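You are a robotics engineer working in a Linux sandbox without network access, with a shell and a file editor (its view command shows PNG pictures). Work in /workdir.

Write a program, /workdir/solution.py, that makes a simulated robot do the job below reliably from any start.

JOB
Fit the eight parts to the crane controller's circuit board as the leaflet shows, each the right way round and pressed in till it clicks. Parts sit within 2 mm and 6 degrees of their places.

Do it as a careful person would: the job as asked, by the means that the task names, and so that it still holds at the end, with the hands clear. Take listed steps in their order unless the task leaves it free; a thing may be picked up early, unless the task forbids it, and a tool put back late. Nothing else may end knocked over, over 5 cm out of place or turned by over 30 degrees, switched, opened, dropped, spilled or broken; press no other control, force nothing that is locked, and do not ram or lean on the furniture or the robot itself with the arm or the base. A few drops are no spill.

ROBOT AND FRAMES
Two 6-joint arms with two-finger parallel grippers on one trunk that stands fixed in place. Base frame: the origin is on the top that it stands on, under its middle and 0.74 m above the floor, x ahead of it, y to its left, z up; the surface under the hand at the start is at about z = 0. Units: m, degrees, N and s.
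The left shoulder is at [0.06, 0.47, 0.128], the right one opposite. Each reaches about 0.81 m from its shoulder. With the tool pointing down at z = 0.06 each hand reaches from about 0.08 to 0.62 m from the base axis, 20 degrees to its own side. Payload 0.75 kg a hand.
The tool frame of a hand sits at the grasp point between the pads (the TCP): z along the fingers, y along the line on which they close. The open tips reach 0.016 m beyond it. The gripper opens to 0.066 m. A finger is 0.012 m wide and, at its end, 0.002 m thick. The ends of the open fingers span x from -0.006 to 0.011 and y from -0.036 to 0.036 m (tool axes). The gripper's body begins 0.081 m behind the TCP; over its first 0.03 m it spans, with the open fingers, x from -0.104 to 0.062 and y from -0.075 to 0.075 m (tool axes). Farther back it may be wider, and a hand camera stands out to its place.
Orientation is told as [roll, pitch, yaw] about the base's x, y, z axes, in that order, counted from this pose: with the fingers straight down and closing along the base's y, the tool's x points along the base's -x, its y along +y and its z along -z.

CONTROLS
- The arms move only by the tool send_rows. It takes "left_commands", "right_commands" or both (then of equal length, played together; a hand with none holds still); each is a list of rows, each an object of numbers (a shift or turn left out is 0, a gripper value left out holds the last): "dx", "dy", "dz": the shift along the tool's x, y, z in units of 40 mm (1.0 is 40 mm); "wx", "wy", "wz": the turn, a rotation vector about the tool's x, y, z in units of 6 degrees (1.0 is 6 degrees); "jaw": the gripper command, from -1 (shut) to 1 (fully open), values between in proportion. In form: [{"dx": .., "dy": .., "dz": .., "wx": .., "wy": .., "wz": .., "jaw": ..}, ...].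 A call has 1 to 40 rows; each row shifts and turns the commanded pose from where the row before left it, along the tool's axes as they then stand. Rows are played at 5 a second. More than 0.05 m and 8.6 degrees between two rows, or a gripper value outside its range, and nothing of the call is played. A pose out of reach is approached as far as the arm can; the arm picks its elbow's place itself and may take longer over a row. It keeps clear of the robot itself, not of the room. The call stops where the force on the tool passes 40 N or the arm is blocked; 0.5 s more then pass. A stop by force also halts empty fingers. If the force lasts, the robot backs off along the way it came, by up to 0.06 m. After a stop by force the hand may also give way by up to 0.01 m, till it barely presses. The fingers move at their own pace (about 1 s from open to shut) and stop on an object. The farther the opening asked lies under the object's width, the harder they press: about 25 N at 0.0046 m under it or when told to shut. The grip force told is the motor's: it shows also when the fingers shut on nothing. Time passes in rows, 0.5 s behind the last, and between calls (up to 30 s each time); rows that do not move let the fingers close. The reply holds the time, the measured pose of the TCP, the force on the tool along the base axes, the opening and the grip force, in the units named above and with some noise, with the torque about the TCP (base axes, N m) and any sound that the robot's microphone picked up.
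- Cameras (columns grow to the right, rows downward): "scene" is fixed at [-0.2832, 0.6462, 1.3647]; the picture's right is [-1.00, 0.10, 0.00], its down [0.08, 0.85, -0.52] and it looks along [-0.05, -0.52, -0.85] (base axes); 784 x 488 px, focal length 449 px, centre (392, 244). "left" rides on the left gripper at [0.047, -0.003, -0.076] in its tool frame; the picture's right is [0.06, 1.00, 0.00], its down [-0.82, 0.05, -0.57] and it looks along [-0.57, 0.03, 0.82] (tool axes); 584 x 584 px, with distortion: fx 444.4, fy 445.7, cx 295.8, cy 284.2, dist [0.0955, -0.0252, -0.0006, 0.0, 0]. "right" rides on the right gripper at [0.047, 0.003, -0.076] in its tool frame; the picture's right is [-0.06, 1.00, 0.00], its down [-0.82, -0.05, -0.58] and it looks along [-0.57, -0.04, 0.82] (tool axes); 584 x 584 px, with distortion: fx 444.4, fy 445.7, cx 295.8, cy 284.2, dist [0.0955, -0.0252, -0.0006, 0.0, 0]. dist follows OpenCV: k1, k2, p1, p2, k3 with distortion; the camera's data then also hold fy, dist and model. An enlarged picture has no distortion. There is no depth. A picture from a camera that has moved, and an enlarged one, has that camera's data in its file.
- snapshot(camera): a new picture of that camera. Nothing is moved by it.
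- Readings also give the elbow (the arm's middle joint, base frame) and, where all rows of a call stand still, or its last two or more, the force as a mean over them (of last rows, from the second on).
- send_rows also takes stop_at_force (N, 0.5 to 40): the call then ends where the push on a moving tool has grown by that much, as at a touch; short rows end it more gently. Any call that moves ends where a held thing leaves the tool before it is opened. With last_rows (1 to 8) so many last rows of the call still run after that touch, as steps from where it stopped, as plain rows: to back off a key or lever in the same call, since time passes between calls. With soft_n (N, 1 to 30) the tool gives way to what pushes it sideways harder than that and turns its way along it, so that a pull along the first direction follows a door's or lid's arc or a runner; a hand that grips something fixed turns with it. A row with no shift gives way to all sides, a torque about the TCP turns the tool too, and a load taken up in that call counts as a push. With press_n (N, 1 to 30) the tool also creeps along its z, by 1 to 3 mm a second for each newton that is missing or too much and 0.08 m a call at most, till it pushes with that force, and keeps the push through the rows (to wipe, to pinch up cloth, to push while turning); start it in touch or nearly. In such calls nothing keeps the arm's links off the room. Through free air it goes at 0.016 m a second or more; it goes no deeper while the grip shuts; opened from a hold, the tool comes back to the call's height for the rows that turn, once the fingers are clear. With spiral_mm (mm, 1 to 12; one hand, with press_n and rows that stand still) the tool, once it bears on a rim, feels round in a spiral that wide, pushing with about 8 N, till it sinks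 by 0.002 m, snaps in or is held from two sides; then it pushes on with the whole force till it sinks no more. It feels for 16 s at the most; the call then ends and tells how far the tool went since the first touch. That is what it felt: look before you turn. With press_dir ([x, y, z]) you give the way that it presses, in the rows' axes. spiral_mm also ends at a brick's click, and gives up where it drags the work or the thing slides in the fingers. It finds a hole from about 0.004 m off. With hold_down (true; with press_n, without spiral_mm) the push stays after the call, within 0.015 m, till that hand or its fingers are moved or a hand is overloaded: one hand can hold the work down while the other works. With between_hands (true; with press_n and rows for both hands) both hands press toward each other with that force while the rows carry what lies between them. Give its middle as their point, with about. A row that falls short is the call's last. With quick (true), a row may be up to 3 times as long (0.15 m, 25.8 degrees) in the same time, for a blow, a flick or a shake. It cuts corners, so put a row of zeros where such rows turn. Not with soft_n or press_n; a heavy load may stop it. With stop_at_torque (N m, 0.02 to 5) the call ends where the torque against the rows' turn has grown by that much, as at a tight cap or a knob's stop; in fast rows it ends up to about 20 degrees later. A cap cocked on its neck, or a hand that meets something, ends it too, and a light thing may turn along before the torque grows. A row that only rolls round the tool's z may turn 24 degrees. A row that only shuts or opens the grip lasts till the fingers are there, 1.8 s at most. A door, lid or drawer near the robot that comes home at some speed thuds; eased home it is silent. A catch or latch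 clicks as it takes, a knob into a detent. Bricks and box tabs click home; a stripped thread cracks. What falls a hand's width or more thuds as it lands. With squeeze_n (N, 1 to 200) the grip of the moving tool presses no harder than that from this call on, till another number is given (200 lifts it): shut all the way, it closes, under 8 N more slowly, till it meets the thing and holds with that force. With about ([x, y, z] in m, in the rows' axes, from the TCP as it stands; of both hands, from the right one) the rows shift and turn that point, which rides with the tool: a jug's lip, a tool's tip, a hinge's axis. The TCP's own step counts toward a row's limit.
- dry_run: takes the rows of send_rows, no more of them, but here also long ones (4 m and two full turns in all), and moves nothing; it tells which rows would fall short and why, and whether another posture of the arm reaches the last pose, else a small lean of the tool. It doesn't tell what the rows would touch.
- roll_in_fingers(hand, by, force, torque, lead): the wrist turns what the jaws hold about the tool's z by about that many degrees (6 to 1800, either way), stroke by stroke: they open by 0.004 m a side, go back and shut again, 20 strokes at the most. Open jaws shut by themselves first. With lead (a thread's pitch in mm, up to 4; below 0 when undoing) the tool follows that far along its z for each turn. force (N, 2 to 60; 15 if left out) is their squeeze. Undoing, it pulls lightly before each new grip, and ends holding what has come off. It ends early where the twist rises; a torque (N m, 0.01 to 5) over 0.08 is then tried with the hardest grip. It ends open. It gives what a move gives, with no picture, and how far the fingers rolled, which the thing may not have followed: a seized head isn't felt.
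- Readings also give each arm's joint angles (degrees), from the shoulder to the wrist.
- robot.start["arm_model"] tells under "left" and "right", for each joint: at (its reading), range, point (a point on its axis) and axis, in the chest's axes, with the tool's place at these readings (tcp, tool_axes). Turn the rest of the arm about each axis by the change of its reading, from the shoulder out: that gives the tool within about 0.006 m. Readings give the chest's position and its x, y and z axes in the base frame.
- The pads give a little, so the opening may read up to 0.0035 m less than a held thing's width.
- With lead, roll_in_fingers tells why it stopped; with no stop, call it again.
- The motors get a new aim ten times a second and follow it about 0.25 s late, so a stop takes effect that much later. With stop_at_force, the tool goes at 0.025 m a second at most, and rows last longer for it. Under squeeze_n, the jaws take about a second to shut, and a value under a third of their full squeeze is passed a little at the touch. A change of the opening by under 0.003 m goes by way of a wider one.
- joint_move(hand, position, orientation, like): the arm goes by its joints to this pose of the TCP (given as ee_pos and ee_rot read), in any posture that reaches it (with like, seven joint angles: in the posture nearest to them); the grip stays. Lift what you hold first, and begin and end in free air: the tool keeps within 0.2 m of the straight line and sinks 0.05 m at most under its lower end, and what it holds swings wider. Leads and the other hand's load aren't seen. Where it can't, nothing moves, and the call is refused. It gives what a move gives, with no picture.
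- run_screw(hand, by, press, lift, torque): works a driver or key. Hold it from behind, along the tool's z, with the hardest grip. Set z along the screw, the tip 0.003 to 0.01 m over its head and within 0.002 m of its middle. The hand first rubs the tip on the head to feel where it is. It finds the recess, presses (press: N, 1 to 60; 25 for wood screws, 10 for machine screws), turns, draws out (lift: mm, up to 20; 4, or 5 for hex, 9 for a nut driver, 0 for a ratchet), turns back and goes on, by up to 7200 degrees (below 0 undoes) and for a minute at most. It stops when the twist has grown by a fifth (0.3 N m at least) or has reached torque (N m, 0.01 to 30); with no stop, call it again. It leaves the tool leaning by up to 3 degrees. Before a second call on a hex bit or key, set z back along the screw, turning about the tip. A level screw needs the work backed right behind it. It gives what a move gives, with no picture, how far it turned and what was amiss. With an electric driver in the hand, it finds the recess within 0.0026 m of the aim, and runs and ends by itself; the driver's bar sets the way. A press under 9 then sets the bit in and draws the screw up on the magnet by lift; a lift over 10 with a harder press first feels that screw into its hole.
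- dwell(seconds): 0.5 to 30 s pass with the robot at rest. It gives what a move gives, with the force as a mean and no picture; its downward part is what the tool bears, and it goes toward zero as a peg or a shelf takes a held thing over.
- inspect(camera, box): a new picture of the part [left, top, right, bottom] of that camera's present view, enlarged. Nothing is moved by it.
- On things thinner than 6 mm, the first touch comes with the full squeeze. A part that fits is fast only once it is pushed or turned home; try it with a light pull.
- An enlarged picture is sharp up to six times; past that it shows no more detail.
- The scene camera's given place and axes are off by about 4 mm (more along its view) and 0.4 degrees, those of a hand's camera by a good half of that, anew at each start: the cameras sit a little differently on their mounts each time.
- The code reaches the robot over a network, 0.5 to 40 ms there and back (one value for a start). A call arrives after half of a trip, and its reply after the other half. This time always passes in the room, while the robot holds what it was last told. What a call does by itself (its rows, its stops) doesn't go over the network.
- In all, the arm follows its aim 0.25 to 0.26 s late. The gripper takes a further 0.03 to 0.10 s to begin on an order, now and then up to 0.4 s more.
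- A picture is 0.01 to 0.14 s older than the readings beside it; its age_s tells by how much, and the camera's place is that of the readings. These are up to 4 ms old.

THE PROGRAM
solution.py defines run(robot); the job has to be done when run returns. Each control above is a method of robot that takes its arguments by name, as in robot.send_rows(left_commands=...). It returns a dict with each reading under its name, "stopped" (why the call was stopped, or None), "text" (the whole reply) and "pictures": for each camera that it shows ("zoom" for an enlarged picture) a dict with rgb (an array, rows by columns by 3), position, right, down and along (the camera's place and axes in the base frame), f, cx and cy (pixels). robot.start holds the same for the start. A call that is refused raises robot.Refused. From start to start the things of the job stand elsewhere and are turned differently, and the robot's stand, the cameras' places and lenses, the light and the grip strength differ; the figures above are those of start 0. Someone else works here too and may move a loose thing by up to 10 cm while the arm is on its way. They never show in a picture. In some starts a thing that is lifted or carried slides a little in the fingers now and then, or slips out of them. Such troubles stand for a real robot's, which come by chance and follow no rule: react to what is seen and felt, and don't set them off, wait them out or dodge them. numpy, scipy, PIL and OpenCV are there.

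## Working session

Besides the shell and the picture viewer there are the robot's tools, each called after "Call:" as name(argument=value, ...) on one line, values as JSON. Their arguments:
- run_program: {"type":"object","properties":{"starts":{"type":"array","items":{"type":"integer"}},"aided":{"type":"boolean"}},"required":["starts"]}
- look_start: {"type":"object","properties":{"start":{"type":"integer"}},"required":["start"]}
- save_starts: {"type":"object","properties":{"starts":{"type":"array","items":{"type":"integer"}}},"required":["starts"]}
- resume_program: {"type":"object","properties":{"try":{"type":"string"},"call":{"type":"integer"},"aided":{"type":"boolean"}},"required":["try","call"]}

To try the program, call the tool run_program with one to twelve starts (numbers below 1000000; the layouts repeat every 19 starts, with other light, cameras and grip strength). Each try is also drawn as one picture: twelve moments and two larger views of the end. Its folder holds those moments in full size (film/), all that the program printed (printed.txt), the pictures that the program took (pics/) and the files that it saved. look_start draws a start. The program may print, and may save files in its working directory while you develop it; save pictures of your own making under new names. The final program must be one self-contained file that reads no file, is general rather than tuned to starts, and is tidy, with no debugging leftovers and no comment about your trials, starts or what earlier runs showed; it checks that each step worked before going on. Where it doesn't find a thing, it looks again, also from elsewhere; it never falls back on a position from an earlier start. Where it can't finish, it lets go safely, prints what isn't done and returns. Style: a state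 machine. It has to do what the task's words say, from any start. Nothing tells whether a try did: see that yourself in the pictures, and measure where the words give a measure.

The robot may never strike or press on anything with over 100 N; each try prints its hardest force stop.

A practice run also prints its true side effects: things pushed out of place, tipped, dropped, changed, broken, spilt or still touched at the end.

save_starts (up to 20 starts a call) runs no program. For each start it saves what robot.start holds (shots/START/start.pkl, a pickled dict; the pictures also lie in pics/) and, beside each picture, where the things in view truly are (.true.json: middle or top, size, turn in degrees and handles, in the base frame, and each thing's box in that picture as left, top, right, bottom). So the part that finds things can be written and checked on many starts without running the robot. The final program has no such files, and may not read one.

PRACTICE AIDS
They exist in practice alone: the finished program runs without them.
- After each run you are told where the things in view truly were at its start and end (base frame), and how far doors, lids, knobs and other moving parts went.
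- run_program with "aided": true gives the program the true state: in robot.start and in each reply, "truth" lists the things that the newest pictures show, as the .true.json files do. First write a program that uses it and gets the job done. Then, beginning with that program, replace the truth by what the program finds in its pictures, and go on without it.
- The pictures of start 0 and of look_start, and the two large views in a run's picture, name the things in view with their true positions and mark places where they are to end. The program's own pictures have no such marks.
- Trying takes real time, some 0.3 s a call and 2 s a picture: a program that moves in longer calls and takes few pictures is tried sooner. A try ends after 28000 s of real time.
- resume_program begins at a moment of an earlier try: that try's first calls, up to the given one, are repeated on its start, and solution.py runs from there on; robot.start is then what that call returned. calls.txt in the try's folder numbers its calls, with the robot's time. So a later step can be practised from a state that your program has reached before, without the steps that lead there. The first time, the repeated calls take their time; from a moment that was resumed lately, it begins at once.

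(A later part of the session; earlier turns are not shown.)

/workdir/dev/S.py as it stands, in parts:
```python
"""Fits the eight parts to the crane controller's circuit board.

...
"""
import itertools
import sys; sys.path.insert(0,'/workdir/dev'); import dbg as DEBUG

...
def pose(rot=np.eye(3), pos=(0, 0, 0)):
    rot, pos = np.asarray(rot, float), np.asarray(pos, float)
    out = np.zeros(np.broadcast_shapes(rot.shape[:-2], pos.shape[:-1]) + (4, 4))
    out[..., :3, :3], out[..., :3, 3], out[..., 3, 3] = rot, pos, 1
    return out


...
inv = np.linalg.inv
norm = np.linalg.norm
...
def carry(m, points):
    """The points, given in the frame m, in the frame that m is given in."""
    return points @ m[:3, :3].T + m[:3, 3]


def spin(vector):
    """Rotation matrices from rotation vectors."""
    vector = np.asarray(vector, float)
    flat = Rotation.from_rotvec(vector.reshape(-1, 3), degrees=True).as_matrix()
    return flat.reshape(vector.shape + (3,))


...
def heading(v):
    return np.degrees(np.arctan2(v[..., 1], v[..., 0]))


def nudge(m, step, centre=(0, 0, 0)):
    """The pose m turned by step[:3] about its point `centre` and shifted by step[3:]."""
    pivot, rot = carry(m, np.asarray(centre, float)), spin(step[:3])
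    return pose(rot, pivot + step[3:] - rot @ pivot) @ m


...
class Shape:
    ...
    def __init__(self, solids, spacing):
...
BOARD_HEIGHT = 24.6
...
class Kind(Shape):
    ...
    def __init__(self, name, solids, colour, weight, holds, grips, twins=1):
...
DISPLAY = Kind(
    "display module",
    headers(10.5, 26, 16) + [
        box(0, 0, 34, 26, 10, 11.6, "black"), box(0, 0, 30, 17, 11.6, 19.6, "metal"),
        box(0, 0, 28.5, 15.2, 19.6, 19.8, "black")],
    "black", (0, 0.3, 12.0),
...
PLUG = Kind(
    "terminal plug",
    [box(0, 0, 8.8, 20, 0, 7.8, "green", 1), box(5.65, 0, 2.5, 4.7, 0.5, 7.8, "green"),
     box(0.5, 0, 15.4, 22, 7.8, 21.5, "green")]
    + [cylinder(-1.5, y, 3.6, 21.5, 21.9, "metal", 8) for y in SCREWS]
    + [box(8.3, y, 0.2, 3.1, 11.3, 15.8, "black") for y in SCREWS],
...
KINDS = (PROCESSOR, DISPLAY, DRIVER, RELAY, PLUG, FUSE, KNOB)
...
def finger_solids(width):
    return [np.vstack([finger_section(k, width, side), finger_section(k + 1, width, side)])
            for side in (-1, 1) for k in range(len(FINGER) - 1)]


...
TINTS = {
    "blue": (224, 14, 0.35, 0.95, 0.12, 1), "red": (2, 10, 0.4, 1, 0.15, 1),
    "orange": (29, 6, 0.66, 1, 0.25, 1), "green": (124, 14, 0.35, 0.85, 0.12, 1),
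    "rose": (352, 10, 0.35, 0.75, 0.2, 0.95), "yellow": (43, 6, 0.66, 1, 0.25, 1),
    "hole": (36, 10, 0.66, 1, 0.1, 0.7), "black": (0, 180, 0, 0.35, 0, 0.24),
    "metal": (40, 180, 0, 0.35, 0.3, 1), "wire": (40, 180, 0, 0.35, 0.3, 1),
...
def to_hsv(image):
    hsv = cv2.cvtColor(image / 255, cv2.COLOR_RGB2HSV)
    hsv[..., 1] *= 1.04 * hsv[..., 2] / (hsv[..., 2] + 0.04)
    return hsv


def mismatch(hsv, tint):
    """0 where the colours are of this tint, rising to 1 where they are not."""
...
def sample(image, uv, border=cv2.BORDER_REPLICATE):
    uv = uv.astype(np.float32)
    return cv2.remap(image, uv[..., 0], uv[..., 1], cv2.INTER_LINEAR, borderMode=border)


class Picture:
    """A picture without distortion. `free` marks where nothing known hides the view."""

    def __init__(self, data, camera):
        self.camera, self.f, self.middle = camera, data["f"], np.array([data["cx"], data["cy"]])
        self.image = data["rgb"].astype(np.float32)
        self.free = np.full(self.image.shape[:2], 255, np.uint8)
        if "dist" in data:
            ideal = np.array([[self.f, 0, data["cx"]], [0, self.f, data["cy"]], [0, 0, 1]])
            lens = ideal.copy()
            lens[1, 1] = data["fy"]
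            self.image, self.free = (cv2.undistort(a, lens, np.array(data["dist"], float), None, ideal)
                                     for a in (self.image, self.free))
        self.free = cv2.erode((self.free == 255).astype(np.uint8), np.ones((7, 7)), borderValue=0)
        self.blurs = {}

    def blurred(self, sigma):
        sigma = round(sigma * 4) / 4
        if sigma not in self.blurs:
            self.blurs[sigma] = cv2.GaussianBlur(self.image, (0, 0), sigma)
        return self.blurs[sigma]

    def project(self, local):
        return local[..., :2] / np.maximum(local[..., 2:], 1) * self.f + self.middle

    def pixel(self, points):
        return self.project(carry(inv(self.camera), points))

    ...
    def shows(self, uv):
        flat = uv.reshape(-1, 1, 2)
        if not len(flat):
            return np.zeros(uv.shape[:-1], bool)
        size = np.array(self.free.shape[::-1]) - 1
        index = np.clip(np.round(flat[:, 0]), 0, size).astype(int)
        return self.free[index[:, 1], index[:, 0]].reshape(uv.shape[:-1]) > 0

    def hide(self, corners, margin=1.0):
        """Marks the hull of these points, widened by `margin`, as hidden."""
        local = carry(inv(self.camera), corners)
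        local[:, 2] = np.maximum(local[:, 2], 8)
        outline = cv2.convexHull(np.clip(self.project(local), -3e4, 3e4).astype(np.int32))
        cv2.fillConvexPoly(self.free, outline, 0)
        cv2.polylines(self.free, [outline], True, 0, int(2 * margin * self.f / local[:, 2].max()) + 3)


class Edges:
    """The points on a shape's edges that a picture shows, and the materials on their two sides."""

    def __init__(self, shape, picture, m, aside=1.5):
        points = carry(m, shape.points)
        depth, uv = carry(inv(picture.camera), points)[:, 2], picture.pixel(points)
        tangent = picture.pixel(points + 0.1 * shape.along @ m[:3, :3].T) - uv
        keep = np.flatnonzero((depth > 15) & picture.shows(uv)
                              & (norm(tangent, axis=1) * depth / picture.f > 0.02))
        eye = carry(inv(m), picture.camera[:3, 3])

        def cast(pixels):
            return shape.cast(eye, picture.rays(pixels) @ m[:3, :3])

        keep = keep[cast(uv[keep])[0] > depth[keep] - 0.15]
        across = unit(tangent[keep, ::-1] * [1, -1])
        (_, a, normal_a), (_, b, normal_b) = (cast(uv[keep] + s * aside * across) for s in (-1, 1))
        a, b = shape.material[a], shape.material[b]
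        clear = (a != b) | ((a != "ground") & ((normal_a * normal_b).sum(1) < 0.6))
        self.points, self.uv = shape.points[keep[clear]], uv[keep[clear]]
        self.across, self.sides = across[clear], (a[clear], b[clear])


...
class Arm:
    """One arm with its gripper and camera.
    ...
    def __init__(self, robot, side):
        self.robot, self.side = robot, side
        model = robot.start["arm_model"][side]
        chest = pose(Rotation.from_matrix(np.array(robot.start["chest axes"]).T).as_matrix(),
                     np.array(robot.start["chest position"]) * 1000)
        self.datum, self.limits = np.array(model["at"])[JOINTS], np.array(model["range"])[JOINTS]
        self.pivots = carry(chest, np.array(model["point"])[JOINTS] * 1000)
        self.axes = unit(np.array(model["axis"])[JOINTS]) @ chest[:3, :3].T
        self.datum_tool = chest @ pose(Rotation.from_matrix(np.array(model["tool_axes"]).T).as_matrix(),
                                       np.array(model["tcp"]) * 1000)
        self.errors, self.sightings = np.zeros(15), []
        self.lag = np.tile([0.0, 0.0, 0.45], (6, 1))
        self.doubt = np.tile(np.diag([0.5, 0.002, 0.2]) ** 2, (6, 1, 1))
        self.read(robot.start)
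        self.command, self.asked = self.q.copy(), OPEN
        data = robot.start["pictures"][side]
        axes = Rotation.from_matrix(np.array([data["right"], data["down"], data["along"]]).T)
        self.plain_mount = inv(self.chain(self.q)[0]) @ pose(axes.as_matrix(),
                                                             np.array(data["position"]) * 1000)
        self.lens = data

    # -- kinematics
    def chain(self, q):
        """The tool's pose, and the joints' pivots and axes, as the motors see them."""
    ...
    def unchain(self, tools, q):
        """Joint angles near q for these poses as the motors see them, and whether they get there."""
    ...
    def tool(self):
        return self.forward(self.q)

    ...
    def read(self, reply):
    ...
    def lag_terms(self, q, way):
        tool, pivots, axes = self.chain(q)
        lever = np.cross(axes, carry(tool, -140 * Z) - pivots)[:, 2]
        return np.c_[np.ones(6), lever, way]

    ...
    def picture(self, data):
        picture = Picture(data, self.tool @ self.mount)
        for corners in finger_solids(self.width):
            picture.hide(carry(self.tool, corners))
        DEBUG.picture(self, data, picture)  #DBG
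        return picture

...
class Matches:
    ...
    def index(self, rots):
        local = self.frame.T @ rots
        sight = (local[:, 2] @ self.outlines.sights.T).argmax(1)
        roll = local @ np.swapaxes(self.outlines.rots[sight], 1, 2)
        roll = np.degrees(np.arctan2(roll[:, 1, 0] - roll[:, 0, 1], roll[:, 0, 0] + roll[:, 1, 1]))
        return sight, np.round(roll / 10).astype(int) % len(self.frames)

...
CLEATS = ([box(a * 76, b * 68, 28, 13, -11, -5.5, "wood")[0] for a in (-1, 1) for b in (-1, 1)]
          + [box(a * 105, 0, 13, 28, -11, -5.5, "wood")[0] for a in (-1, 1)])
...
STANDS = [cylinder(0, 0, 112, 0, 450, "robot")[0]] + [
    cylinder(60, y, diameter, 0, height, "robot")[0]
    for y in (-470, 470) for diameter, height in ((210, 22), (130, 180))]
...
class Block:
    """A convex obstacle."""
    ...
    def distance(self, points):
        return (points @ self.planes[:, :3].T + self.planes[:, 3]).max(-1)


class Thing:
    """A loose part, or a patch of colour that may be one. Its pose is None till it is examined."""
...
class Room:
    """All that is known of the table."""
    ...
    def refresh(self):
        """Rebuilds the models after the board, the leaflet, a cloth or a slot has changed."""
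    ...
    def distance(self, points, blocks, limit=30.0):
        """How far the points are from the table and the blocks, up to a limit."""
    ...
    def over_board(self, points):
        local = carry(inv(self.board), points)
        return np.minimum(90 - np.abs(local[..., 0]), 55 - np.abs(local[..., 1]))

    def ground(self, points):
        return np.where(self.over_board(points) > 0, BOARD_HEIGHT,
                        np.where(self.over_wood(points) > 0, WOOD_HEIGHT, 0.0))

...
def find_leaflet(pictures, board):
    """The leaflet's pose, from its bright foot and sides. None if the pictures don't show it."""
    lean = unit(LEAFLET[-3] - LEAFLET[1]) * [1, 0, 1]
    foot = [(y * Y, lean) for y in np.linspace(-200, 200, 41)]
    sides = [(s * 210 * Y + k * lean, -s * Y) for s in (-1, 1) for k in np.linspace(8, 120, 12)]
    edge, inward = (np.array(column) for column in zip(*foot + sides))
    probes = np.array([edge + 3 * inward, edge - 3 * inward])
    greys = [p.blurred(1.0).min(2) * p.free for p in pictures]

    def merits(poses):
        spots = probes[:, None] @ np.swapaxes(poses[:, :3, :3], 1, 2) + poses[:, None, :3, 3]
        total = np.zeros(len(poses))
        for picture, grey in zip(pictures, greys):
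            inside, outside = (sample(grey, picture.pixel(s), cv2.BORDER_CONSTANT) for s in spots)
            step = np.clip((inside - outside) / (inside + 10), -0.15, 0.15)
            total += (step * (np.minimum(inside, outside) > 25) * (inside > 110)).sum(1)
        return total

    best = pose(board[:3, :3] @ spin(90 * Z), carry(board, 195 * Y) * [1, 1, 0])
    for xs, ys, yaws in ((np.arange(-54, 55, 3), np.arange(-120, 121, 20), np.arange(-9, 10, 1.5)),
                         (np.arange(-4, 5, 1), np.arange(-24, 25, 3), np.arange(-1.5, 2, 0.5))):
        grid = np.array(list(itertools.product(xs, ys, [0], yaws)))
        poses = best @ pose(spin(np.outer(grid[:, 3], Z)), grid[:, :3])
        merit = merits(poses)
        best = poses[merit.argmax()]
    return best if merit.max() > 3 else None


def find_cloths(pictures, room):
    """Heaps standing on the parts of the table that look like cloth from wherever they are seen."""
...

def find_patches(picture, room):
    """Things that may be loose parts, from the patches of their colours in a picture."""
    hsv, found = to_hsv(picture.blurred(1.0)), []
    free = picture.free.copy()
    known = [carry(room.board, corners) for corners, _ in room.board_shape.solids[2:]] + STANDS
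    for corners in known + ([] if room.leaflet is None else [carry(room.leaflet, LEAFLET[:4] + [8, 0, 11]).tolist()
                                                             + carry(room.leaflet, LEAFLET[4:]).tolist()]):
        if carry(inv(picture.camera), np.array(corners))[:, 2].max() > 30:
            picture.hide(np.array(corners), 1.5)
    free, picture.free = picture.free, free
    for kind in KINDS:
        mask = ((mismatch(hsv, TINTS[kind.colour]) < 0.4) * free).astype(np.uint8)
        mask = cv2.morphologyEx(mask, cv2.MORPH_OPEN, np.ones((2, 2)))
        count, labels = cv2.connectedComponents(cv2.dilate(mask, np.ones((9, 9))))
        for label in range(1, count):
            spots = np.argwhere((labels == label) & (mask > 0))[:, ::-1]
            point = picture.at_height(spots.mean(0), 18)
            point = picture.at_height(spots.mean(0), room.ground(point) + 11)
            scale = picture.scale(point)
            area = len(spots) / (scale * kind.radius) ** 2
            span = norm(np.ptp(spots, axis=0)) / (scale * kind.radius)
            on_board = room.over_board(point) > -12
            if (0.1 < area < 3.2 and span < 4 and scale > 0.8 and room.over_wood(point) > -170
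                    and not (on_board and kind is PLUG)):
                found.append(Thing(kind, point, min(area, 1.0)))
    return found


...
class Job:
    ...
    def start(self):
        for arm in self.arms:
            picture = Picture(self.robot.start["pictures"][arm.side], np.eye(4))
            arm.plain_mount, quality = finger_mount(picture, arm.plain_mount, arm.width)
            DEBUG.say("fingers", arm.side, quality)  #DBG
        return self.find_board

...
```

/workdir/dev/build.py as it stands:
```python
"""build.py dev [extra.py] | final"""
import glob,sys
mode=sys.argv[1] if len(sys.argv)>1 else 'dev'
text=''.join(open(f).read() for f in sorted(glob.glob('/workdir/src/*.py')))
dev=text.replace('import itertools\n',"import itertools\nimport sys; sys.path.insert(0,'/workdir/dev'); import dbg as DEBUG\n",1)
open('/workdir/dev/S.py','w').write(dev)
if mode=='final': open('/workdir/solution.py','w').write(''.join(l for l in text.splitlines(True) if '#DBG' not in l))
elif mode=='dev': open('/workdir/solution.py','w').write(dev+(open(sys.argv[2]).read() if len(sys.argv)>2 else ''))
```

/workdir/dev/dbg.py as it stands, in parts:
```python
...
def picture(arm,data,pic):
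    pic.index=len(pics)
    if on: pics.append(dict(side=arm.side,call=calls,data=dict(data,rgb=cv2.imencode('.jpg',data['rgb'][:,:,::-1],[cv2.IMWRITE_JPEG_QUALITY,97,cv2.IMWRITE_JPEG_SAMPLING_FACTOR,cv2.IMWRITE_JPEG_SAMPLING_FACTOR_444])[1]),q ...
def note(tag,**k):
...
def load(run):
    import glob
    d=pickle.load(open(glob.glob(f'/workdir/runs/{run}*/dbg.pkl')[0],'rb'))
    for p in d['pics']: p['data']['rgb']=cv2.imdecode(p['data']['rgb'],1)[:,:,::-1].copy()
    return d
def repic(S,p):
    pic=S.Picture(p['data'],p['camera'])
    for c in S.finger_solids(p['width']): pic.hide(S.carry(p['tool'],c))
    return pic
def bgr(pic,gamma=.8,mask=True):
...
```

```bash
cd /workdir; python - <<'E'
import re
s=open('src/f_room.py').read()
i=s.index('def find_patches')
s=s[:i]+'''def find_things(pictures, room):
    """What may be loose parts, the likeliest first: small patches of their colours that stay put."""
    pitch = 2.5
    grid = np.dstack(np.meshgrid(np.arange(-20, 580, pitch), np.arange(-480, 420, pitch), [0.0]))
    grid[..., 2] = room.ground(grid) + 11
    known = ([carry(room.board, corners) for corners, _ in room.board_shape.solids[2:]]
             + [carry(room.board, corners) for corners in CLEATS] + STANDS)
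    tints = [kind.colour for kind in KINDS] + ["board"]
    shares, views = np.zeros((len(KINDS),) + grid.shape[:2]), np.zeros(grid.shape[:2])
    for picture in pictures:
        picture, uv = picture.without(known, 1.5), picture.pixel(grid)
        hsv = to_hsv(picture.blurred(1.0))
        costs = np.array([mismatch(hsv, TINTS[tint]) for tint in tints])
        depth = norm(grid - picture.camera[:3, 3], axis=-1)
        weight = (picture.shows(uv) * np.minimum(300 / depth, 1) ** 4).astype(np.float32)
        views += weight
        for k, share in enumerate(shares):
            mask = (costs[k] < 0.4) & (costs[k] <= costs.min(0) + 1e-6)
            share += weight * sample(cv2.GaussianBlur(mask.astype(np.float32), (0, 0), 1.5), uv)
    blocks = [Block(corners) for corners in STANDS + room.cloths]
    allowed = room.distance(grid, blocks) > 2
    if room.leaflet is not None:
        local = carry(inv(room.leaflet), grid)
        allowed &= (local[..., 0] < 6) | (np.abs(local[..., 1]) > 212)

    def mean(share, sigma):
        return (cv2.GaussianBlur(share * allowed, (0, 0), sigma / pitch)
                / (cv2.GaussianBlur(views, (0, 0), sigma / pitch) + 0.25))

    merits = np.array([(mean(share, 7) - 1.8 * mean(share, 22)) * allowed for share in shares])
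    merits[KINDS.index(PLUG)] *= np.where(room.over_board(grid) > -10, 0.2, 1)
    things = []
    for dark in (False, True):
        among = merits * np.array([(kind is DISPLAY) == dark for kind in KINDS])[:, None, None]
        while among.max() > 0.012:
            k, row, column = np.unravel_index(among.argmax(), among.shape)
            things.append(Thing(KINDS[k], grid[row, column], among.max()))
            near = norm(grid - grid[row, column], axis=-1) < KINDS[k].radius + 8
            among[:, near] = 0
            merits[:, near] *= 0.1 if things[-1].merit > 0.03 else 0.7
    return sorted(things, key=lambda thing: -thing.merit)
'''
s=s.replace('''    greys = [p.blurred(1.0).min(2) * p.free for p in pictures]
''','''    greys = [p.blurred(1.0).mean(2) * p.free * (to_hsv(p.blurred(1.0))[..., 1] < 0.24) for p in pictures]
''').replace("(np.minimum(inside, outside) > 25) * (inside > 110)","(outside > 25) * (inside > 100)")
s=s.replace("inside, outside = (sample(grey, picture.pixel(s), cv2.BORDER_CONSTANT) for s in spots)","inside, outside = (sample(grey, picture.pixel(s).round(), cv2.BORDER_CONSTANT) for s in spots)")
open('src/f_room.py','w').write(s)
s=open('src/c_vision.py').read()
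s=s.replace('''    def hide(self, corners, margin=1.0):
        """Marks the hull of these points, widened by `margin`, as hidden."""
        local = carry(inv(self.camera), corners)
        local[:, 2] = np.maximum(local[:, 2], 8)
        outline = cv2.convexHull(np.clip(self.project(local), -3e4, 3e4).astype(np.int32))
        cv2.fillConvexPoly(self.free, outline, 0)
        cv2.polylines(self.free, [outline], True, 0, int(2 * margin * self.f / local[:, 2].max()) + 3)
''','''    def without(self, solids, margin=1.0):
        """The same picture with these solids, widened by `margin`, marked as hidden."""
        other = copy.copy(self)
        other.free = self.free.copy()
        for corners in solids:
            local = carry(inv(self.camera), corners)
            if local[:, 2].max() > 20:
                local[:, 2] = np.maximum(local[:, 2], 8)
                outline = cv2.convexHull(np.clip(self.project(local), -3e4, 3e4).astype(np.int32))
                cv2.fillConvexPoly(other.free, outline, 0)
                cv2.polylines(other.free, [outline], True, 0, int(2 * margin * self.f / local[:, 2].max()) + 3)
        return other
''').replace('def __init__(self, data, camera):','def __init__(self, data, camera, gains=1.0):').replace('self.image = data["rgb"].astype(np.float32)','self.image = (data["rgb"] * gains).astype(np.float32)')
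s=s.replace('''class Edges:''','''def white_balance(pictures):
    """The gains for red, green and blue that make the grey in these pictures neutral."""
    colours = np.vstack([picture.blurred(1.5)[picture.free > 0][::7] for picture in pictures])
    _, sat, val = to_hsv(colours[None])[0].T
    grey = colours[(sat < 0.14) & (val > 0.35) & (val < 0.72)]
    if len(grey) < 500:
        return np.ones(3)
    return np.median(grey[:, 1:2] / grey, 0) * [1, 1, 0.97]


class Edges:''')
s=s.replace('"rose": (352, 10, 0.35, 0.75, 0.2, 0.95), "yellow": (43, 6, 0.66, 1, 0.25, 1)','"rose": (356, 12, 0.33, 0.55, 0.2, 0.8), "yellow": (41, 6, 0.66, 1, 0.25, 1)').replace('"orange": (29, 6, 0.66','"orange": (28, 4, 0.66').replace('"red": (2, 10, 0.4, 1, 0.15, 1)','"red": (3, 7, 0.42, 1, 0.15, 1)')
open('src/c_vision.py','w').write(s)
s=open('src/a_geom.py').read().replace('import itertools\n','import copy\nimport itertools\n',1); open('src/a_geom.py','w').write(s)
s=open('src/d_arm.py').read()
s=s.replace('''        picture = Picture(data, self.tool @ self.mount)
        for corners in finger_solids(self.width):
            picture.hide(carry(self.tool, corners))
''','''        fingers = [carry(self.tool, corners) for corners in finger_solids(self.width)]
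        picture = Picture(data, self.tool @ self.mount, self.gains).without(fingers)
''').replace("        self.lens = data\n","        self.lens, self.gains = data, np.ones(3)\n")
open('src/d_arm.py','w').write(s)
s=open('dev/dbg.py').read()
s=s.replace('''    pic=S.Picture(p['data'],p['camera'])
    for c in S.finger_solids(p['width']): pic.hide(S.carry(p['tool'],c))
    return pic''','''    return S.Picture(p['data'],p['camera'],p.get('gains',1.)).without([S.carry(p['tool'],c) for c in S.finger_solids(p['width'])])''').replace("q=arm.q.copy(),width=arm.width,camera","q=arm.q.copy(),gains=arm.gains,width=arm.width,camera")
open('dev/dbg.py','w').write(s)
E
python dev/build.py lib
cat > dev/s1.py <<'E'
import sys; sys.path.insert(0,'/workdir/dev')
import dbg,time,glob
from S import *
import S
K={k.name:k for k in KINDS}
for run in sys.argv[1:]:
    d=dbg.load(run)
    B=[n for n in d['notes'] if n['tag']=='board'][12]['pose']; B=pose(spin(heading(B[:3,0])*Z),[*B[:2,3],BOARD_HEIGHT])
    room=Room(); room.board=B; room.refresh()
    P=[d['pics'][n['pic']] for n in d['notes'] if n['tag']=='survey'][:8]
    for side in('left','right'):
        g=white_balance([dbg.repic(S,dict(p,gains=1.)) for p in P if p['side']==side])
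        for p in P:
            if p['side']==side: p['gains']=g
    views=[dbg.repic(S,p) for p in P]
    truth={}
    for p in P:
        for t in p['truth'] or []: truth[(t['name'],tuple(t['centre']))]=t
    off=B[:3,3]-np.array([t for t in truth.values() if t['name'].startswith('controller')][0]['centre'])*1000; off[2]=0
    room.leaflet=find_leaflet(views,B); L=[t for t in truth.values() if 'leaflet' in t['name']][0]
    print(run,'leaflet',None if room.leaflet is None else ((carry(room.leaflet,96.5*X)-off-np.array(L['centre'])*1000)[:2],round(heading(room.leaflet[:3,0])-L['yaw']-90,1)),end=' ')
    room.cloths=find_cloths(views,room); room.refresh(); t0=time.time(); things=find_things(views,room); print(round(time.time()-t0,1))
    T=[t for t in truth.values() if t['name'] in K]; out=[]
    for th in things:
        e=[norm((np.array(t['centre'])*1000+off-th.point)[:2]) for t in T]; t=T[np.argmin(e)]
        out.append('%s %.2f '%(th.kind.colour,th.merit)+(('%.0f'%min(e) if K[t['name']] is th.kind else '!%s %.0f'%(K[t['name']].colour,min(e))) if min(e)<20 else 'FALSE'))
    print('   ',' | '.join(out))
E
python dev/s1.py 008_start2 008_start14 008_start3 008_start5
```

```text
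008_start2 leaflet (array([2.15, 2.85]), np.float64(-0.1)) 1.3
    orange 0.40 2 | blue 0.29 15 | green 0.27 2 | red 0.22 !rose 8 | red 0.19 8 | black 0.18 FALSE | rose 0.18 !red 4 | black 0.15 14 | blue 0.13 FALSE | black 0.12 FALSE | yellow 0.11 8 | black 0.09 FALSE | black 0.09 FALSE | black 0.08 FALSE | black 0.08 FALSE | black 0.06 FALSE | black 0.06 FALSE | black 0.06 FALSE | black 0.05 FALSE | black 0.05 FALSE | black 0.05 FALSE | black 0.05 FALSE | black 0.05 FALSE | black 0.05 FALSE | black 0.04 FALSE | black 0.04 FALSE | red 0.04 20 | black 0.04 FALSE | rose 0.04 !red 17 | black 0.03 FALSE | black 0.03 FALSE | black 0.03 FALSE | black 0.03 FALSE | black 0.03 FALSE | black 0.03 FALSE | green 0.03 FALSE | green 0.03 FALSE | black 0.02 FALSE | black 0.02 FALSE | green 0.02 FALSE | black 0.02 FALSE | green 0.02 FALSE | black 0.02 FALSE | black 0.02 FALSE | black 0.02 FALSE | black 0.02 FALSE
008_start14 leaflet (array([3.22, 2.93]), np.float64(0.6)) 1.0
    black 0.33 5 | orange 0.28 4 | green 0.25 3 | red 0.23 7 | rose 0.17 6 | red 0.12 5 | yellow 0.11 6 | black 0.09 FALSE | black 0.08 FALSE | black 0.08 FALSE | black 0.07 FALSE | black 0.07 FALSE | black 0.06 FALSE | black 0.05 FALSE | black 0.04 FALSE | black 0.04 FALSE | blue 0.04 7 | black 0.04 FALSE | black 0.04 FALSE | black 0.04 FALSE | black 0.03 !red 8 | black 0.03 FALSE | green 0.02 FALSE | black 0.02 FALSE | black 0.02 FALSE | black 0.02 FALSE | green 0.02 FALSE | black 0.02 FALSE | black 0.02 FALSE | black 0.02 !blue 15 | black 0.02 FALSE | black 0.01 FALSE | black 0.01 FALSE | green 0.01 FALSE | black 0.01 FALSE | rose 0.01 17 | black 0.01 FALSE | black 0.01 !rose 18 | black 0.01 FALSE
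008_start3 leaflet (array([3.55, 1.49]), np.float64(0.8)) 0.9
    orange 0.43 3 | blue 0.29 13 | red 0.29 3 | green 0.29 2 | red 0.27 6 | black 0.15 15 | blue 0.12 FALSE | rose 0.10 6 | black 0.07 FALSE | black 0.05 FALSE | black 0.04 FALSE | yellow 0.04 5 | black 0.04 FALSE | black 0.03 FALSE | green 0.02 FALSE | black 0.02 FALSE | black 0.02 FALSE | black 0.02 FALSE | green 0.02 FALSE | black 0.02 FALSE | green 0.02 FALSE | black 0.02 FALSE | black 0.02 FALSE | black 0.02 FALSE | black 0.02 !red 13 | black 0.02 FALSE | black 0.01 FALSE | black 0.01 20 | black 0.01 FALSE | yellow 0.01 18
008_start5 leaflet (array([-0.45, -1.47]), np.float64(0.5)) 1.0
    orange 0.40 1 | blue 0.27 14 | green 0.25 3 | blue 0.21 FALSE | red 0.21 8 | red 0.20 8 | yellow 0.16 5 | black 0.12 10 | red 0.09 !rose 5 | black 0.07 FALSE | black 0.07 FALSE | black 0.05 FALSE | black 0.05 FALSE | black 0.04 FALSE | black 0.04 FALSE | black 0.04 FALSE | black 0.04 FALSE | green 0.03 FALSE | black 0.03 FALSE | black 0.03 FALSE | black 0.03 FALSE | green 0.03 FALSE | green 0.03 FALSE | black 0.02 FALSE | black 0.02 FALSE | black 0.02 FALSE | black 0.02 FALSE | black 0.02 FALSE | black 0.02 FALSE | black 0.02 FALSE | black 0.02 FALSE | green 0.02 FALSE | black 0.02 FALSE | black 0.02 FALSE | black 0.01 FALSE | black 0.01 !yellow 0
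```

```bash
cd /workdir; python - <<'E'
s=open('src/f_room.py').read()
s=s.replace("merits = np.array([(mean(share, 7) - 1.8 * mean(share, 22)) * allowed for share in shares])","""merits = np.array([(mean(share, 0.42 * kind.radius) - 1.2 * mean(share, 1.3 * kind.radius)) * allowed
                       for kind, share in zip(KINDS, shares)])
    DEBUG.maps = shares / (views + 0.25), merits, grid, views  #DBG""")
open('src/f_room.py','w').write(s)
s=open('dev/s1.py').read()
s+='''    sh,me,grid,vw=dbg.maps; im=np.dstack([sh[1],me[1]*4,vw/5]); im=(np.clip(im,0,1)*255).astype(np.uint8); im=cv2.resize(im,None,fx=2,fy=2)
    for th in things[:14]: cv2.putText(im,th.kind.colour[:3],(int((th.point[0]+20)/1.25),int((th.point[1]+480)/1.25)),0,.4,(255,255,255))
    ims.append(im)
cv2.imwrite('/tmp/o.png',np.hstack(ims))
'''
s=s.replace("for run in sys","ims=[]\nfor run in sys").replace("for th in things:\n        e=","for th in things[:14]:\n        e=")
open('dev/s1.py','w').write(s)
E
python dev/build.py lib;python dev/s1.py 008_start2 008_start14 008_start3 008_start5
```

```text
008_start2 leaflet (array([2.15, 2.85]), np.float64(-0.1)) 1.0
    orange 0.44 2 | green 0.31 2 | rose 0.25 8 | blue 0.25 13 | rose 0.23 !red 4 | red 0.21 8 | black 0.19 11 | black 0.19 FALSE | yellow 0.14 11 | black 0.12 FALSE | blue 0.09 FALSE | black 0.09 FALSE | black 0.08 FALSE | black 0.07 FALSE
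008_start14 leaflet (array([3.22, 2.93]), np.float64(0.6)) 1.0
    black 0.50 3 | green 0.30 3 | orange 0.27 2 | red 0.26 7 | rose 0.21 6 | yellow 0.15 8 | red 0.13 5 | black 0.11 !blue 13 | black 0.09 FALSE | black 0.08 FALSE | black 0.07 !blue 18 | black 0.07 FALSE | black 0.07 FALSE | black 0.06 FALSE
008_start3 leaflet (array([3.55, 1.49]), np.float64(0.8)) 0.9
    orange 0.48 3 | green 0.32 2 | red 0.31 3 | red 0.30 3 | blue 0.27 12 | black 0.21 10 | blue 0.15 FALSE | rose 0.12 6 | yellow 0.06 8 | black 0.06 FALSE | green 0.06 FALSE | black 0.05 FALSE | green 0.05 FALSE | black 0.05 FALSE
008_start5 leaflet (array([-0.45, -1.47]), np.float64(0.5)) 1.0
    orange 0.43 1 | green 0.29 3 | red 0.24 8 | blue 0.23 11 | red 0.22 8 | black 0.21 4 | yellow 0.21 9 | blue 0.16 FALSE | rose 0.12 2 | yellow 0.09 15 | black 0.07 FALSE | black 0.06 FALSE | green 0.06 FALSE | green 0.06 FALSE
```

View /tmp/o.png

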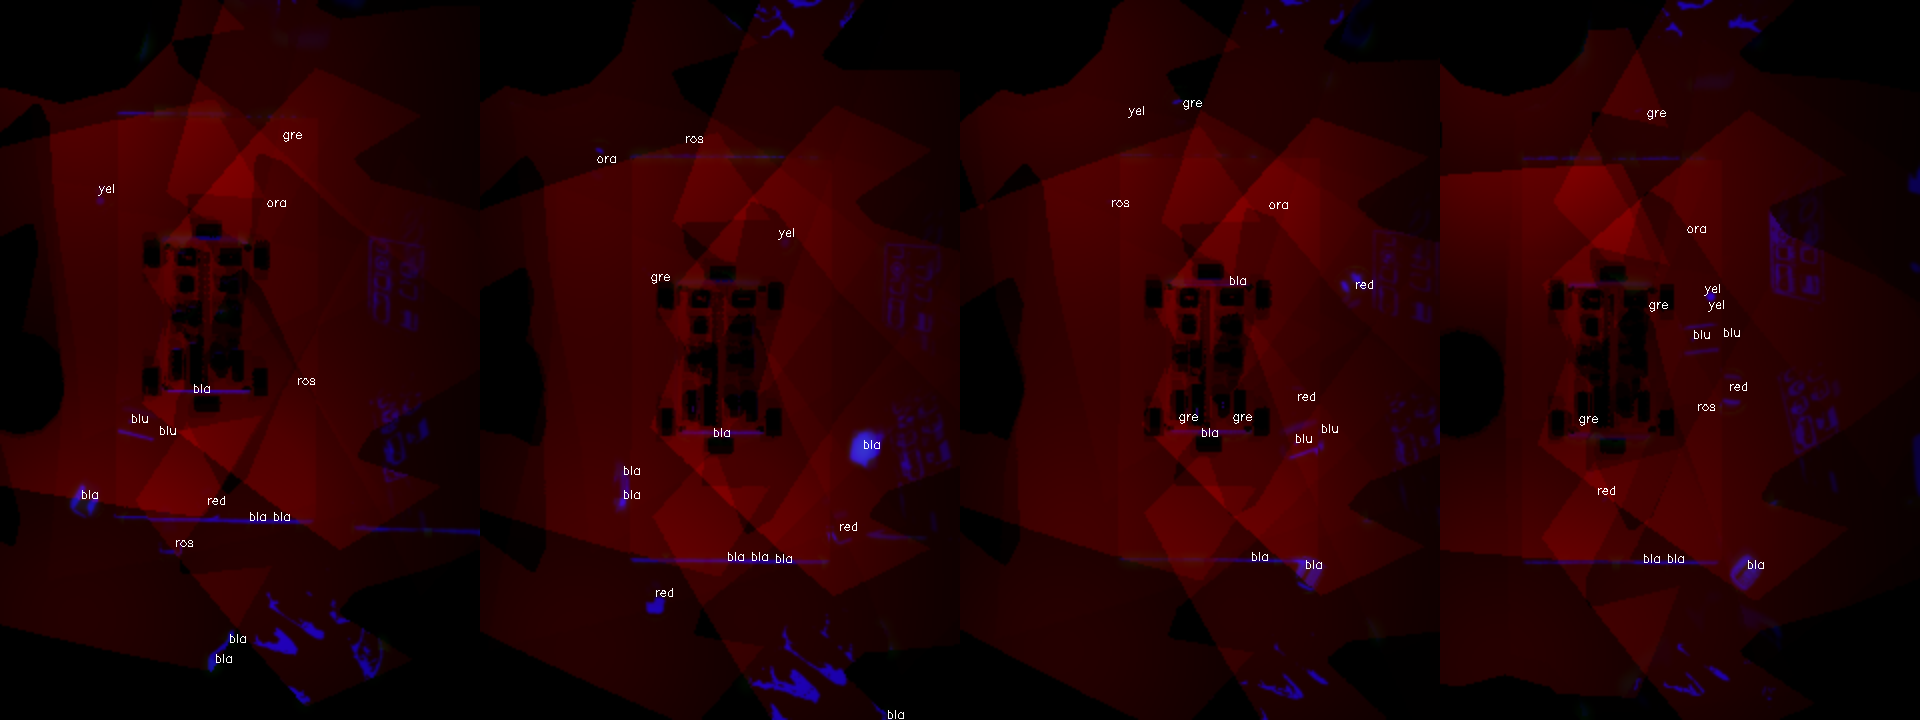

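```bash
cd /workdir; python - <<'E'
s=open('src/f_room.py').read()
i=s.index('def find_things')
s=s[:i]+'''def blobs(share, sigma):
    """How much a map looks like a spot of this size at each place. Lines count for nothing."""
    slopes = np.gradient(cv2.GaussianBlur(share, (0, 0), sigma))
    (a, b), (_, c) = (np.gradient(slope) for slope in slopes)
    return np.maximum(-(a + c) - np.hypot(a - c, 2 * b), 0) * sigma ** 2 * 1.5


def find_things(pictures, room):
    """What may be loose parts, the likeliest first: spots of their colours that all views agree on."""
    pitch = 2.5
    grid = np.dstack(np.meshgrid(np.arange(-20, 580, pitch), np.arange(-480, 420, pitch), [0.0]))
    grid[..., 2] = room.ground(grid) + 11
    known = [corners for corners, _ in room.board_shape.solids[2:]] + CLEATS
    known = [carry(room.board, corners) for corners in known] + STANDS
    tints = [kind.colour for kind in KINDS] + ["board", "cloth"]
    shares, views = np.zeros((len(tints),) + grid.shape[:2]), np.zeros(grid.shape[:2])
    for picture in pictures:
        picture, uv = picture.without(known, 1.5), picture.pixel(grid)
        hsv = to_hsv(picture.blurred(1.0))
        costs = np.array([mismatch(hsv, TINTS[tint]) for tint in tints])
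        weight = picture.shows(uv) * np.minimum(300 / norm(grid - picture.camera[:3, 3], axis=-1), 1) ** 4
        views += weight
        for share, mask in zip(shares, (costs < 0.4) & (costs == costs.min(0))):
            share += weight * sample(cv2.GaussianBlur(mask.astype(np.float32), (0, 0), 1.5), uv)
    shares /= views + 0.25
    allowed = room.distance(grid, [Block(corners) for corners in STANDS]) > 2
    if room.leaflet is not None:
        local = carry(inv(room.leaflet), grid)
        allowed &= (local[..., 0] < 6) | (np.abs(local[..., 1]) > 212)
    merits = np.array([blobs(share * allowed, 0.55 * kind.radius / pitch) for kind, share in zip(KINDS, shares)])
    merits[KINDS.index(PLUG)] *= np.where(room.over_board(grid) > -10, 0.2, 1)
    merits[KINDS.index(DISPLAY)] /= 1 + 25 * cv2.GaussianBlur(shares[-1], (0, 0), 15 / pitch)
    DEBUG.maps = shares, merits, grid, views  #DBG
    things = []
    for dark in (False, True):
        among = merits * np.array([(kind is DISPLAY) == dark for kind in KINDS])[:, None, None]
        while among.max() > 0.008:
            k, row, column = np.unravel_index(among.argmax(), among.shape)
            things.append(Thing(KINDS[k], grid[row, column], among.max()))
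            near = norm(grid - grid[row, column], axis=-1) < KINDS[k].radius + 10
            among[:, near] = 0
            merits[:, near] *= 0.1 if things[-1].merit > 0.02 else 0.7
    return sorted(things, key=lambda thing: -thing.merit)
'''
open('src/f_room.py','w').write(s)
E
python dev/build.py lib;python dev/s1.py 008_start2 008_start14 008_start3 008_start5
```

```text
008_start2 leaflet (array([2.15, 2.85]), np.float64(-0.1)) 1.4
    orange 0.68 2 | green 0.48 2 | rose 0.40 8 | blue 0.35 15 | rose 0.32 !red 4 | red 0.30 11 | black 0.29 13 | yellow 0.22 11 | green 0.09 FALSE | green 0.09 FALSE | green 0.08 FALSE | green 0.07 FALSE | green 0.07 FALSE | black 0.07 FALSE
008_start14 leaflet (array([3.22, 2.93]), np.float64(0.6)) 1.5
    black 0.65 3 | green 0.52 3 | orange 0.49 4 | red 0.39 7 | rose 0.31 6 | yellow 0.21 9 | red 0.18 5 | green 0.10 FALSE | green 0.09 FALSE | green 0.08 FALSE | green 0.08 FALSE | green 0.08 FALSE | green 0.07 FALSE | black 0.07 FALSE
008_start3 leaflet (array([3.55, 1.49]), np.float64(0.8)) 1.3
    orange 0.77 3 | red 0.51 3 | red 0.47 6 | green 0.44 1 | blue 0.40 13 | black 0.26 5 | rose 0.20 6 | blue 0.14 FALSE | green 0.10 FALSE | green 0.08 FALSE | yellow 0.08 8 | green 0.08 FALSE | green 0.08 FALSE | green 0.08 FALSE
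008_start5 leaflet (array([-0.45, -1.47]), np.float64(0.5)) 1.6
    orange 0.71 2 | green 0.46 3 | red 0.42 6 | red 0.34 9 | blue 0.33 14 | black 0.31 4 | yellow 0.25 9 | blue 0.17 FALSE | red 0.15 !rose 5 | green 0.09 FALSE | green 0.08 FALSE | green 0.07 FALSE | green 0.07 FALSE | green 0.06 FALSE
```

```bash
cd /workdir; python - <<'E'
import sys; sys.path.insert(0,'dev')
import dbg,numpy as np
for run in('008_start2','008_start5'):
    d=dbg.load(run); last={}
    for m in d['moves']:
        if m['side']=='right':
            if 'r' in last: print(m['n'],'dq',(m['q']-last['r']).round(0),' lag*way',(m['cmd']-m['q'])*np.sign(m['q']-last['r']),'raw',m['cmd']-m['q'], m['r']['right_ft_force'])
            last['r']=m['q']
    print(d['moves'][-1]['lag'].T*[[1],[100],[1]])
E
```

```text
5 dq [-13.  14. -15.   5.  18. -35.]  lag*way [0.25 0.24 0.12 0.26 0.02 0.28] raw [-0.25  0.24 -0.12  0.26  0.02 -0.28] [-4.3, -8.2, -3.2]
11 dq [-20.  -5.  17.  11. -28. -92.]  lag*way [ 0.4   0.48  0.26  0.14 -0.01  0.26] raw [-0.4  -0.48  0.26  0.14  0.01 -0.26] [6.2, 6.9, 1.0]
19 dq [ 29.   1.  -1. -11.  -1. 172.]  lag*way [ 0.21  0.23  0.23 -0.38  0.    0.33] raw [ 0.21  0.23 -0.23  0.38 -0.    0.33] [-2.1, -8.1, -2.5]
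10 dq [-9.  4. -4.  8. -8. 59.]  lag*way [0.19 0.26 0.26 0.27 0.24 0.3 ] raw [-0.19  0.26 -0.26  0.27 -0.24  0.3 ] [-4.0, -8.8, -1.3]
19 dq [  -1.  -19.   34.   -7.  -22. -139.]  lag*way [ 0.36  0.41  0.31 -0.33 -0.06  0.73] raw [-0.36 -0.41  0.31  0.33  0.06 -0.73] [2.4, 7.0, -0.2]
19 dq [   0.   19.  -34.   -7.   22. -138.]  lag*way [ 0.26  0.71  0.94 -0.16  0.34  0.4 ] raw [ 0.26  0.71 -0.94  0.16  0.34 -0.4 ] [-3.9, -9.4, -2.1]
26 dq [-38. -53.  31.   7.  29. 164.]  lag*way [-0.57 -0.29  0.03 -0.34  0.37  1.25] raw [ 0.57  0.29  0.03 -0.34  0.37  1.25] [2.2, 2.8, 3.0]
11 dq [ 54.  19. -12.  -1.   3. -25.]  lag*way [ 0.08  1.38  1.34 -0.46  0.39  0.66] raw [ 0.08  1.38 -1.34  0.46  0.39 -0.66] [-1.3, -6.1, -4.3]
8 dq [-37.  26. -27.   0.   2.  -1.]  lag*way [-0.01  0.33  0.9  -0.01  0.52 -0.17] raw [ 0.01  0.33 -0.9  -0.01  0.52  0.17] [-7.4, -5.5, -4.3]
10 dq [ 23. -58.  52.  -0.   6.   2.]  lag*way [-0.31 -0.63 -0.46 -0.15  1.23 -0.45] raw [-0.31  0.63 -0.46  0.15  1.23 -0.45] [4.5, -0.3, 2.8]
9 dq [-47.  40. -30.   1.  -9.  -2.]  lag*way [-0.73  0.71  1.5  -0.43 -0.66 -0.89] raw [ 0.73  0.71 -1.5  -0.43  0.66  0.89] [-7.1, -1.2, -2.8]
[[-0.04  1.27 -0.4   0.15  0.26  0.08]
 [ 0.    0.33 -0.01  0.01 -0.01  0.  ]
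 [ 0.04  0.52  0.44 -0.05  0.28  0.55]]
6 dq [ -1.  23. -29.  -5.  23. -35.]  lag*way [ 0.55  0.28  0.35 -0.3   0.11  0.42] raw [-0.55  0.28 -0.35  0.3   0.11 -0.42] [-3.5, -11.8, -5.6]
12 dq [-20.  -7.  22.  11. -30. -92.]  lag*way [0.27 0.76 0.42 0.36 0.02 0.42] raw [-0.27 -0.76  0.42  0.36 -0.02 -0.42] [6.2, 9.4, 1.8]
14 dq [ 24.  -6.   9. -11.  -3. 126.]  lag*way [ 0.11  0.7   0.07 -0.41 -0.05  0.18] raw [ 0.11 -0.7   0.07  0.41  0.05  0.18] [2.7, 10.1, 1.3]
15 dq [ -5.  13. -16.   7.  -4. 103.]  lag*way [0.43 0.08 0.39 0.6  0.23 0.21] raw [-0.43  0.08 -0.39  0.6  -0.23  0.21] [-3.4, -11.0, -1.4]
19 dq [  -0.  -21.   39.   -7.  -25. -138.]  lag*way [ 0.48  0.57  0.09 -0.94 -0.17  1.01] raw [-0.48 -0.57  0.09  0.94  0.17 -1.01] [0.7, 8.4, 0.1]
21 dq [  -0.   21.  -39.   -6.   25. -139.]  lag*way [ 0.43  0.26 -0.32 -0.54 -0.03  0.13] raw [-0.43  0.26  0.32  0.54 -0.03 -0.13] [0.3, 2.2, 3.3]
27 dq [-48. -61.  43.   7.  25. 165.]  lag*way [ 0.01 -0.37  0.07 -0.3   0.53  0.88] raw [-0.01  0.37  0.07 -0.3   0.53  0.88] [3.1, 2.1, 3.8]
13 dq [ 65.  16.  -7.  -1.  -8. -25.]  lag*way [-0.42  0.41  0.97 -0.85 -0.05  1.16] raw [-0.42  0.41 -0.97  0.85  0.05 -1.16] [0.5, -4.5, -4.2]
8 dq [-37.  30. -35.   0.  14.  -1.]  lag*way [0.19 0.77 1.13 0.13 0.5  0.33] raw [-0.19  0.77 -1.13  0.13  0.5  -0.33] [-5.0, -7.6, -5.1]
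10 dq [ 37. -50.  50.  -0.   0.   2.]  lag*way [-0.42 -0.37 -0.35 -0.71  0.55 -0.64] raw [-0.42  0.37 -0.35  0.71  0.55 -0.64] [1.8, 3.6, 3.5]
8 dq [-57.  27. -24.   0.  -3.  -2.]  lag*way [ 0.12  0.61  0.9  -0.   -0.27 -0.16] raw [-0.12  0.61 -0.9  -0.    0.27  0.16] [-6.1, -2.1, -5.1]
[[-0.24  0.94 -0.37  0.37  0.21 -0.17]
 [ 0.    0.26  0.    0.03 -0.06 -0.  ]
 [ 0.05  0.44  0.41 -0.09  0.22  0.57]]
```

```bash
cd /workdir; cat > dev/m1.py <<'E'
import sys; sys.path.insert(0,'dev')
import dbg,numpy as np,pickle
from S import *
class R: pass
for run in sys.argv[1:]:
  d=dbg.load(run); r=R(); r.start=dict(d['start'],pictures=pickle.load(open('shots/2/start.pkl','rb'))['pictures'])
  for side in('right','left'):
    a=Arm(r,side); M=[m for m in d['moves'] if m['side']==side]; C=np.array([m['cmd'] for m in M]); Q=np.array([m['q'] for m in M]); C0=np.vstack([a.q,C]); way=np.sign(np.diff(C0,axis=0))*(np.abs(np.diff(C0,axis=0))>2.5)
    lev=np.array([a.lag_terms(q,np.zeros(6))[:,1] for q in Q]); T=a.chain(C)[0]; c0=a.tool[:3,3]
    def res(x):
        qc=a.unchain(nudge(np.eye(4),x[:6],c0)@T,C)[0]; return qc-Q-x[6:12]*way-x[12:18]*lev/100
    s=least_squares(lambda x:np.r_[(res(x)*np.where(way!=0,1,.2)).ravel(),x[6:]*.01],np.zeros(18)); x=s.x
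    print(run,side,'W',x[:6],'fr',x[6:12],'g',x[12:],'rms',np.sqrt((res(x)**2*(way!=0)).sum(0)/(way!=0).sum(0)))
    if side=='right' and run==sys.argv[1]: print(res(x))
E
python dev/m1.py 008_start2 008_start5 008_start3 008_start14
```

```text
008_start2 right W [ 1.47 -0.87 -0.1   0.57  0.78 11.42] fr [0.28 0.49 0.65 0.05 0.07 0.37] g [-0.    0.22  0.28  3.49  0.71 -0.49] rms [0.18 0.27 0.29 0.2  0.23 0.14]
[[-0.22 -0.26  0.4   0.04 -0.31  0.01]
 [ 0.06 -0.21  0.45  0.01 -0.15  0.21]
 [-0.26 -0.   -0.24  0.08  0.04 -0.03]
 [ 0.01  0.28 -0.21 -0.09 -0.04  0.22]
 [ 0.1  -0.14  0.35 -0.29 -0.09  0.08]
 [-0.32 -0.06 -0.17  0.12 -0.03 -0.18]
 [ 0.27  0.31 -0.34  0.15  0.38  0.1 ]
 [-0.23  0.23  0.25  0.38 -0.19  0.02]
 [ 0.25  0.56 -0.21 -0.19 -0.22  0.2 ]
 [ 0.03 -0.25 -0.05  0.32  0.35  0.04]
 [-0.04  0.4  -0.26 -0.07  0.17  0.13]
 [ 0.29  0.03 -0.2   0.4   0.39  0.28]]
008_start2 left W [-0.96 -0.82 -0.09 -0.57  1.18  9.07] fr [0.17 0.53 0.53 0.   0.07 0.32] g [ 0.    0.2   0.13 -0.14 -0.59  0.09] rms [0.17 0.19 0.31  nan 0.22 0.2 ]
008_start5 right W [ 0.89 -0.82 -0.02  0.42  0.38  7.06] fr [0.31 0.42 0.41 0.09 0.15 0.37] g [ 0.    0.17  0.17 -0.14  0.24 -1.08] rms [0.15 0.23 0.3  0.15 0.14 0.18]
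008_start5 left W [-1.1  -0.79 -0.07 -0.93  1.8  11.01] fr [0.24 0.44 0.43 0.12 0.07 0.3 ] g [ 0.    0.21  0.12 -0.03  0.59  0.21] rms [0.11 0.16 0.22 0.09 0.21 0.17]
008_start3 right W [ 1.05 -0.71 -0.04 -0.22 -1.05  6.73] fr [0.32 0.54 0.67 0.08 0.11 0.42] g [-0.    0.23  0.16  1.33  0.46  0.33] rms [0.1  0.25 0.23 0.1  0.19 0.17]
008_start3 left W [-1.19 -0.71  0.02 -1.84  2.15  9.17] fr [0.17 0.41 0.12 0.12 0.19 0.38] g [-0.    0.27 -0.04 -0.33  0.01 -0.09] rms [0.13 0.31 0.56 0.1  0.2  0.15]
008_start14 right W [ 0. -0.  0. -0.  0. -0.] fr [ 0.11  0.56  0.51 -0.33  0.01  0.44] g [-0.    0.09 -0.02  7.1   2.66  0.07] rms [0.41 0.4  0.63 0.43 0.43 0.3 ]
008_start14 left W [ 0. -0.  0.  0. -0. -0.] fr [-0.26  0.39  0.25 -0.22 -0.03  0.33] g [-0.   -0.02  0.09  4.97  0.49 -0.1 ] rms [0.4  0.43 0.42 0.45 0.47 0.5 ]/workdir/dev/m1.py:13: RuntimeWarning: invalid value encountered in divide
  print(run,side,'W',x[:6],'fr',x[6:12],'g',x[12:],'rms',np.sqrt((res(x)**2*(way!=0)).sum(0)/(way!=0).sum(0)))
```

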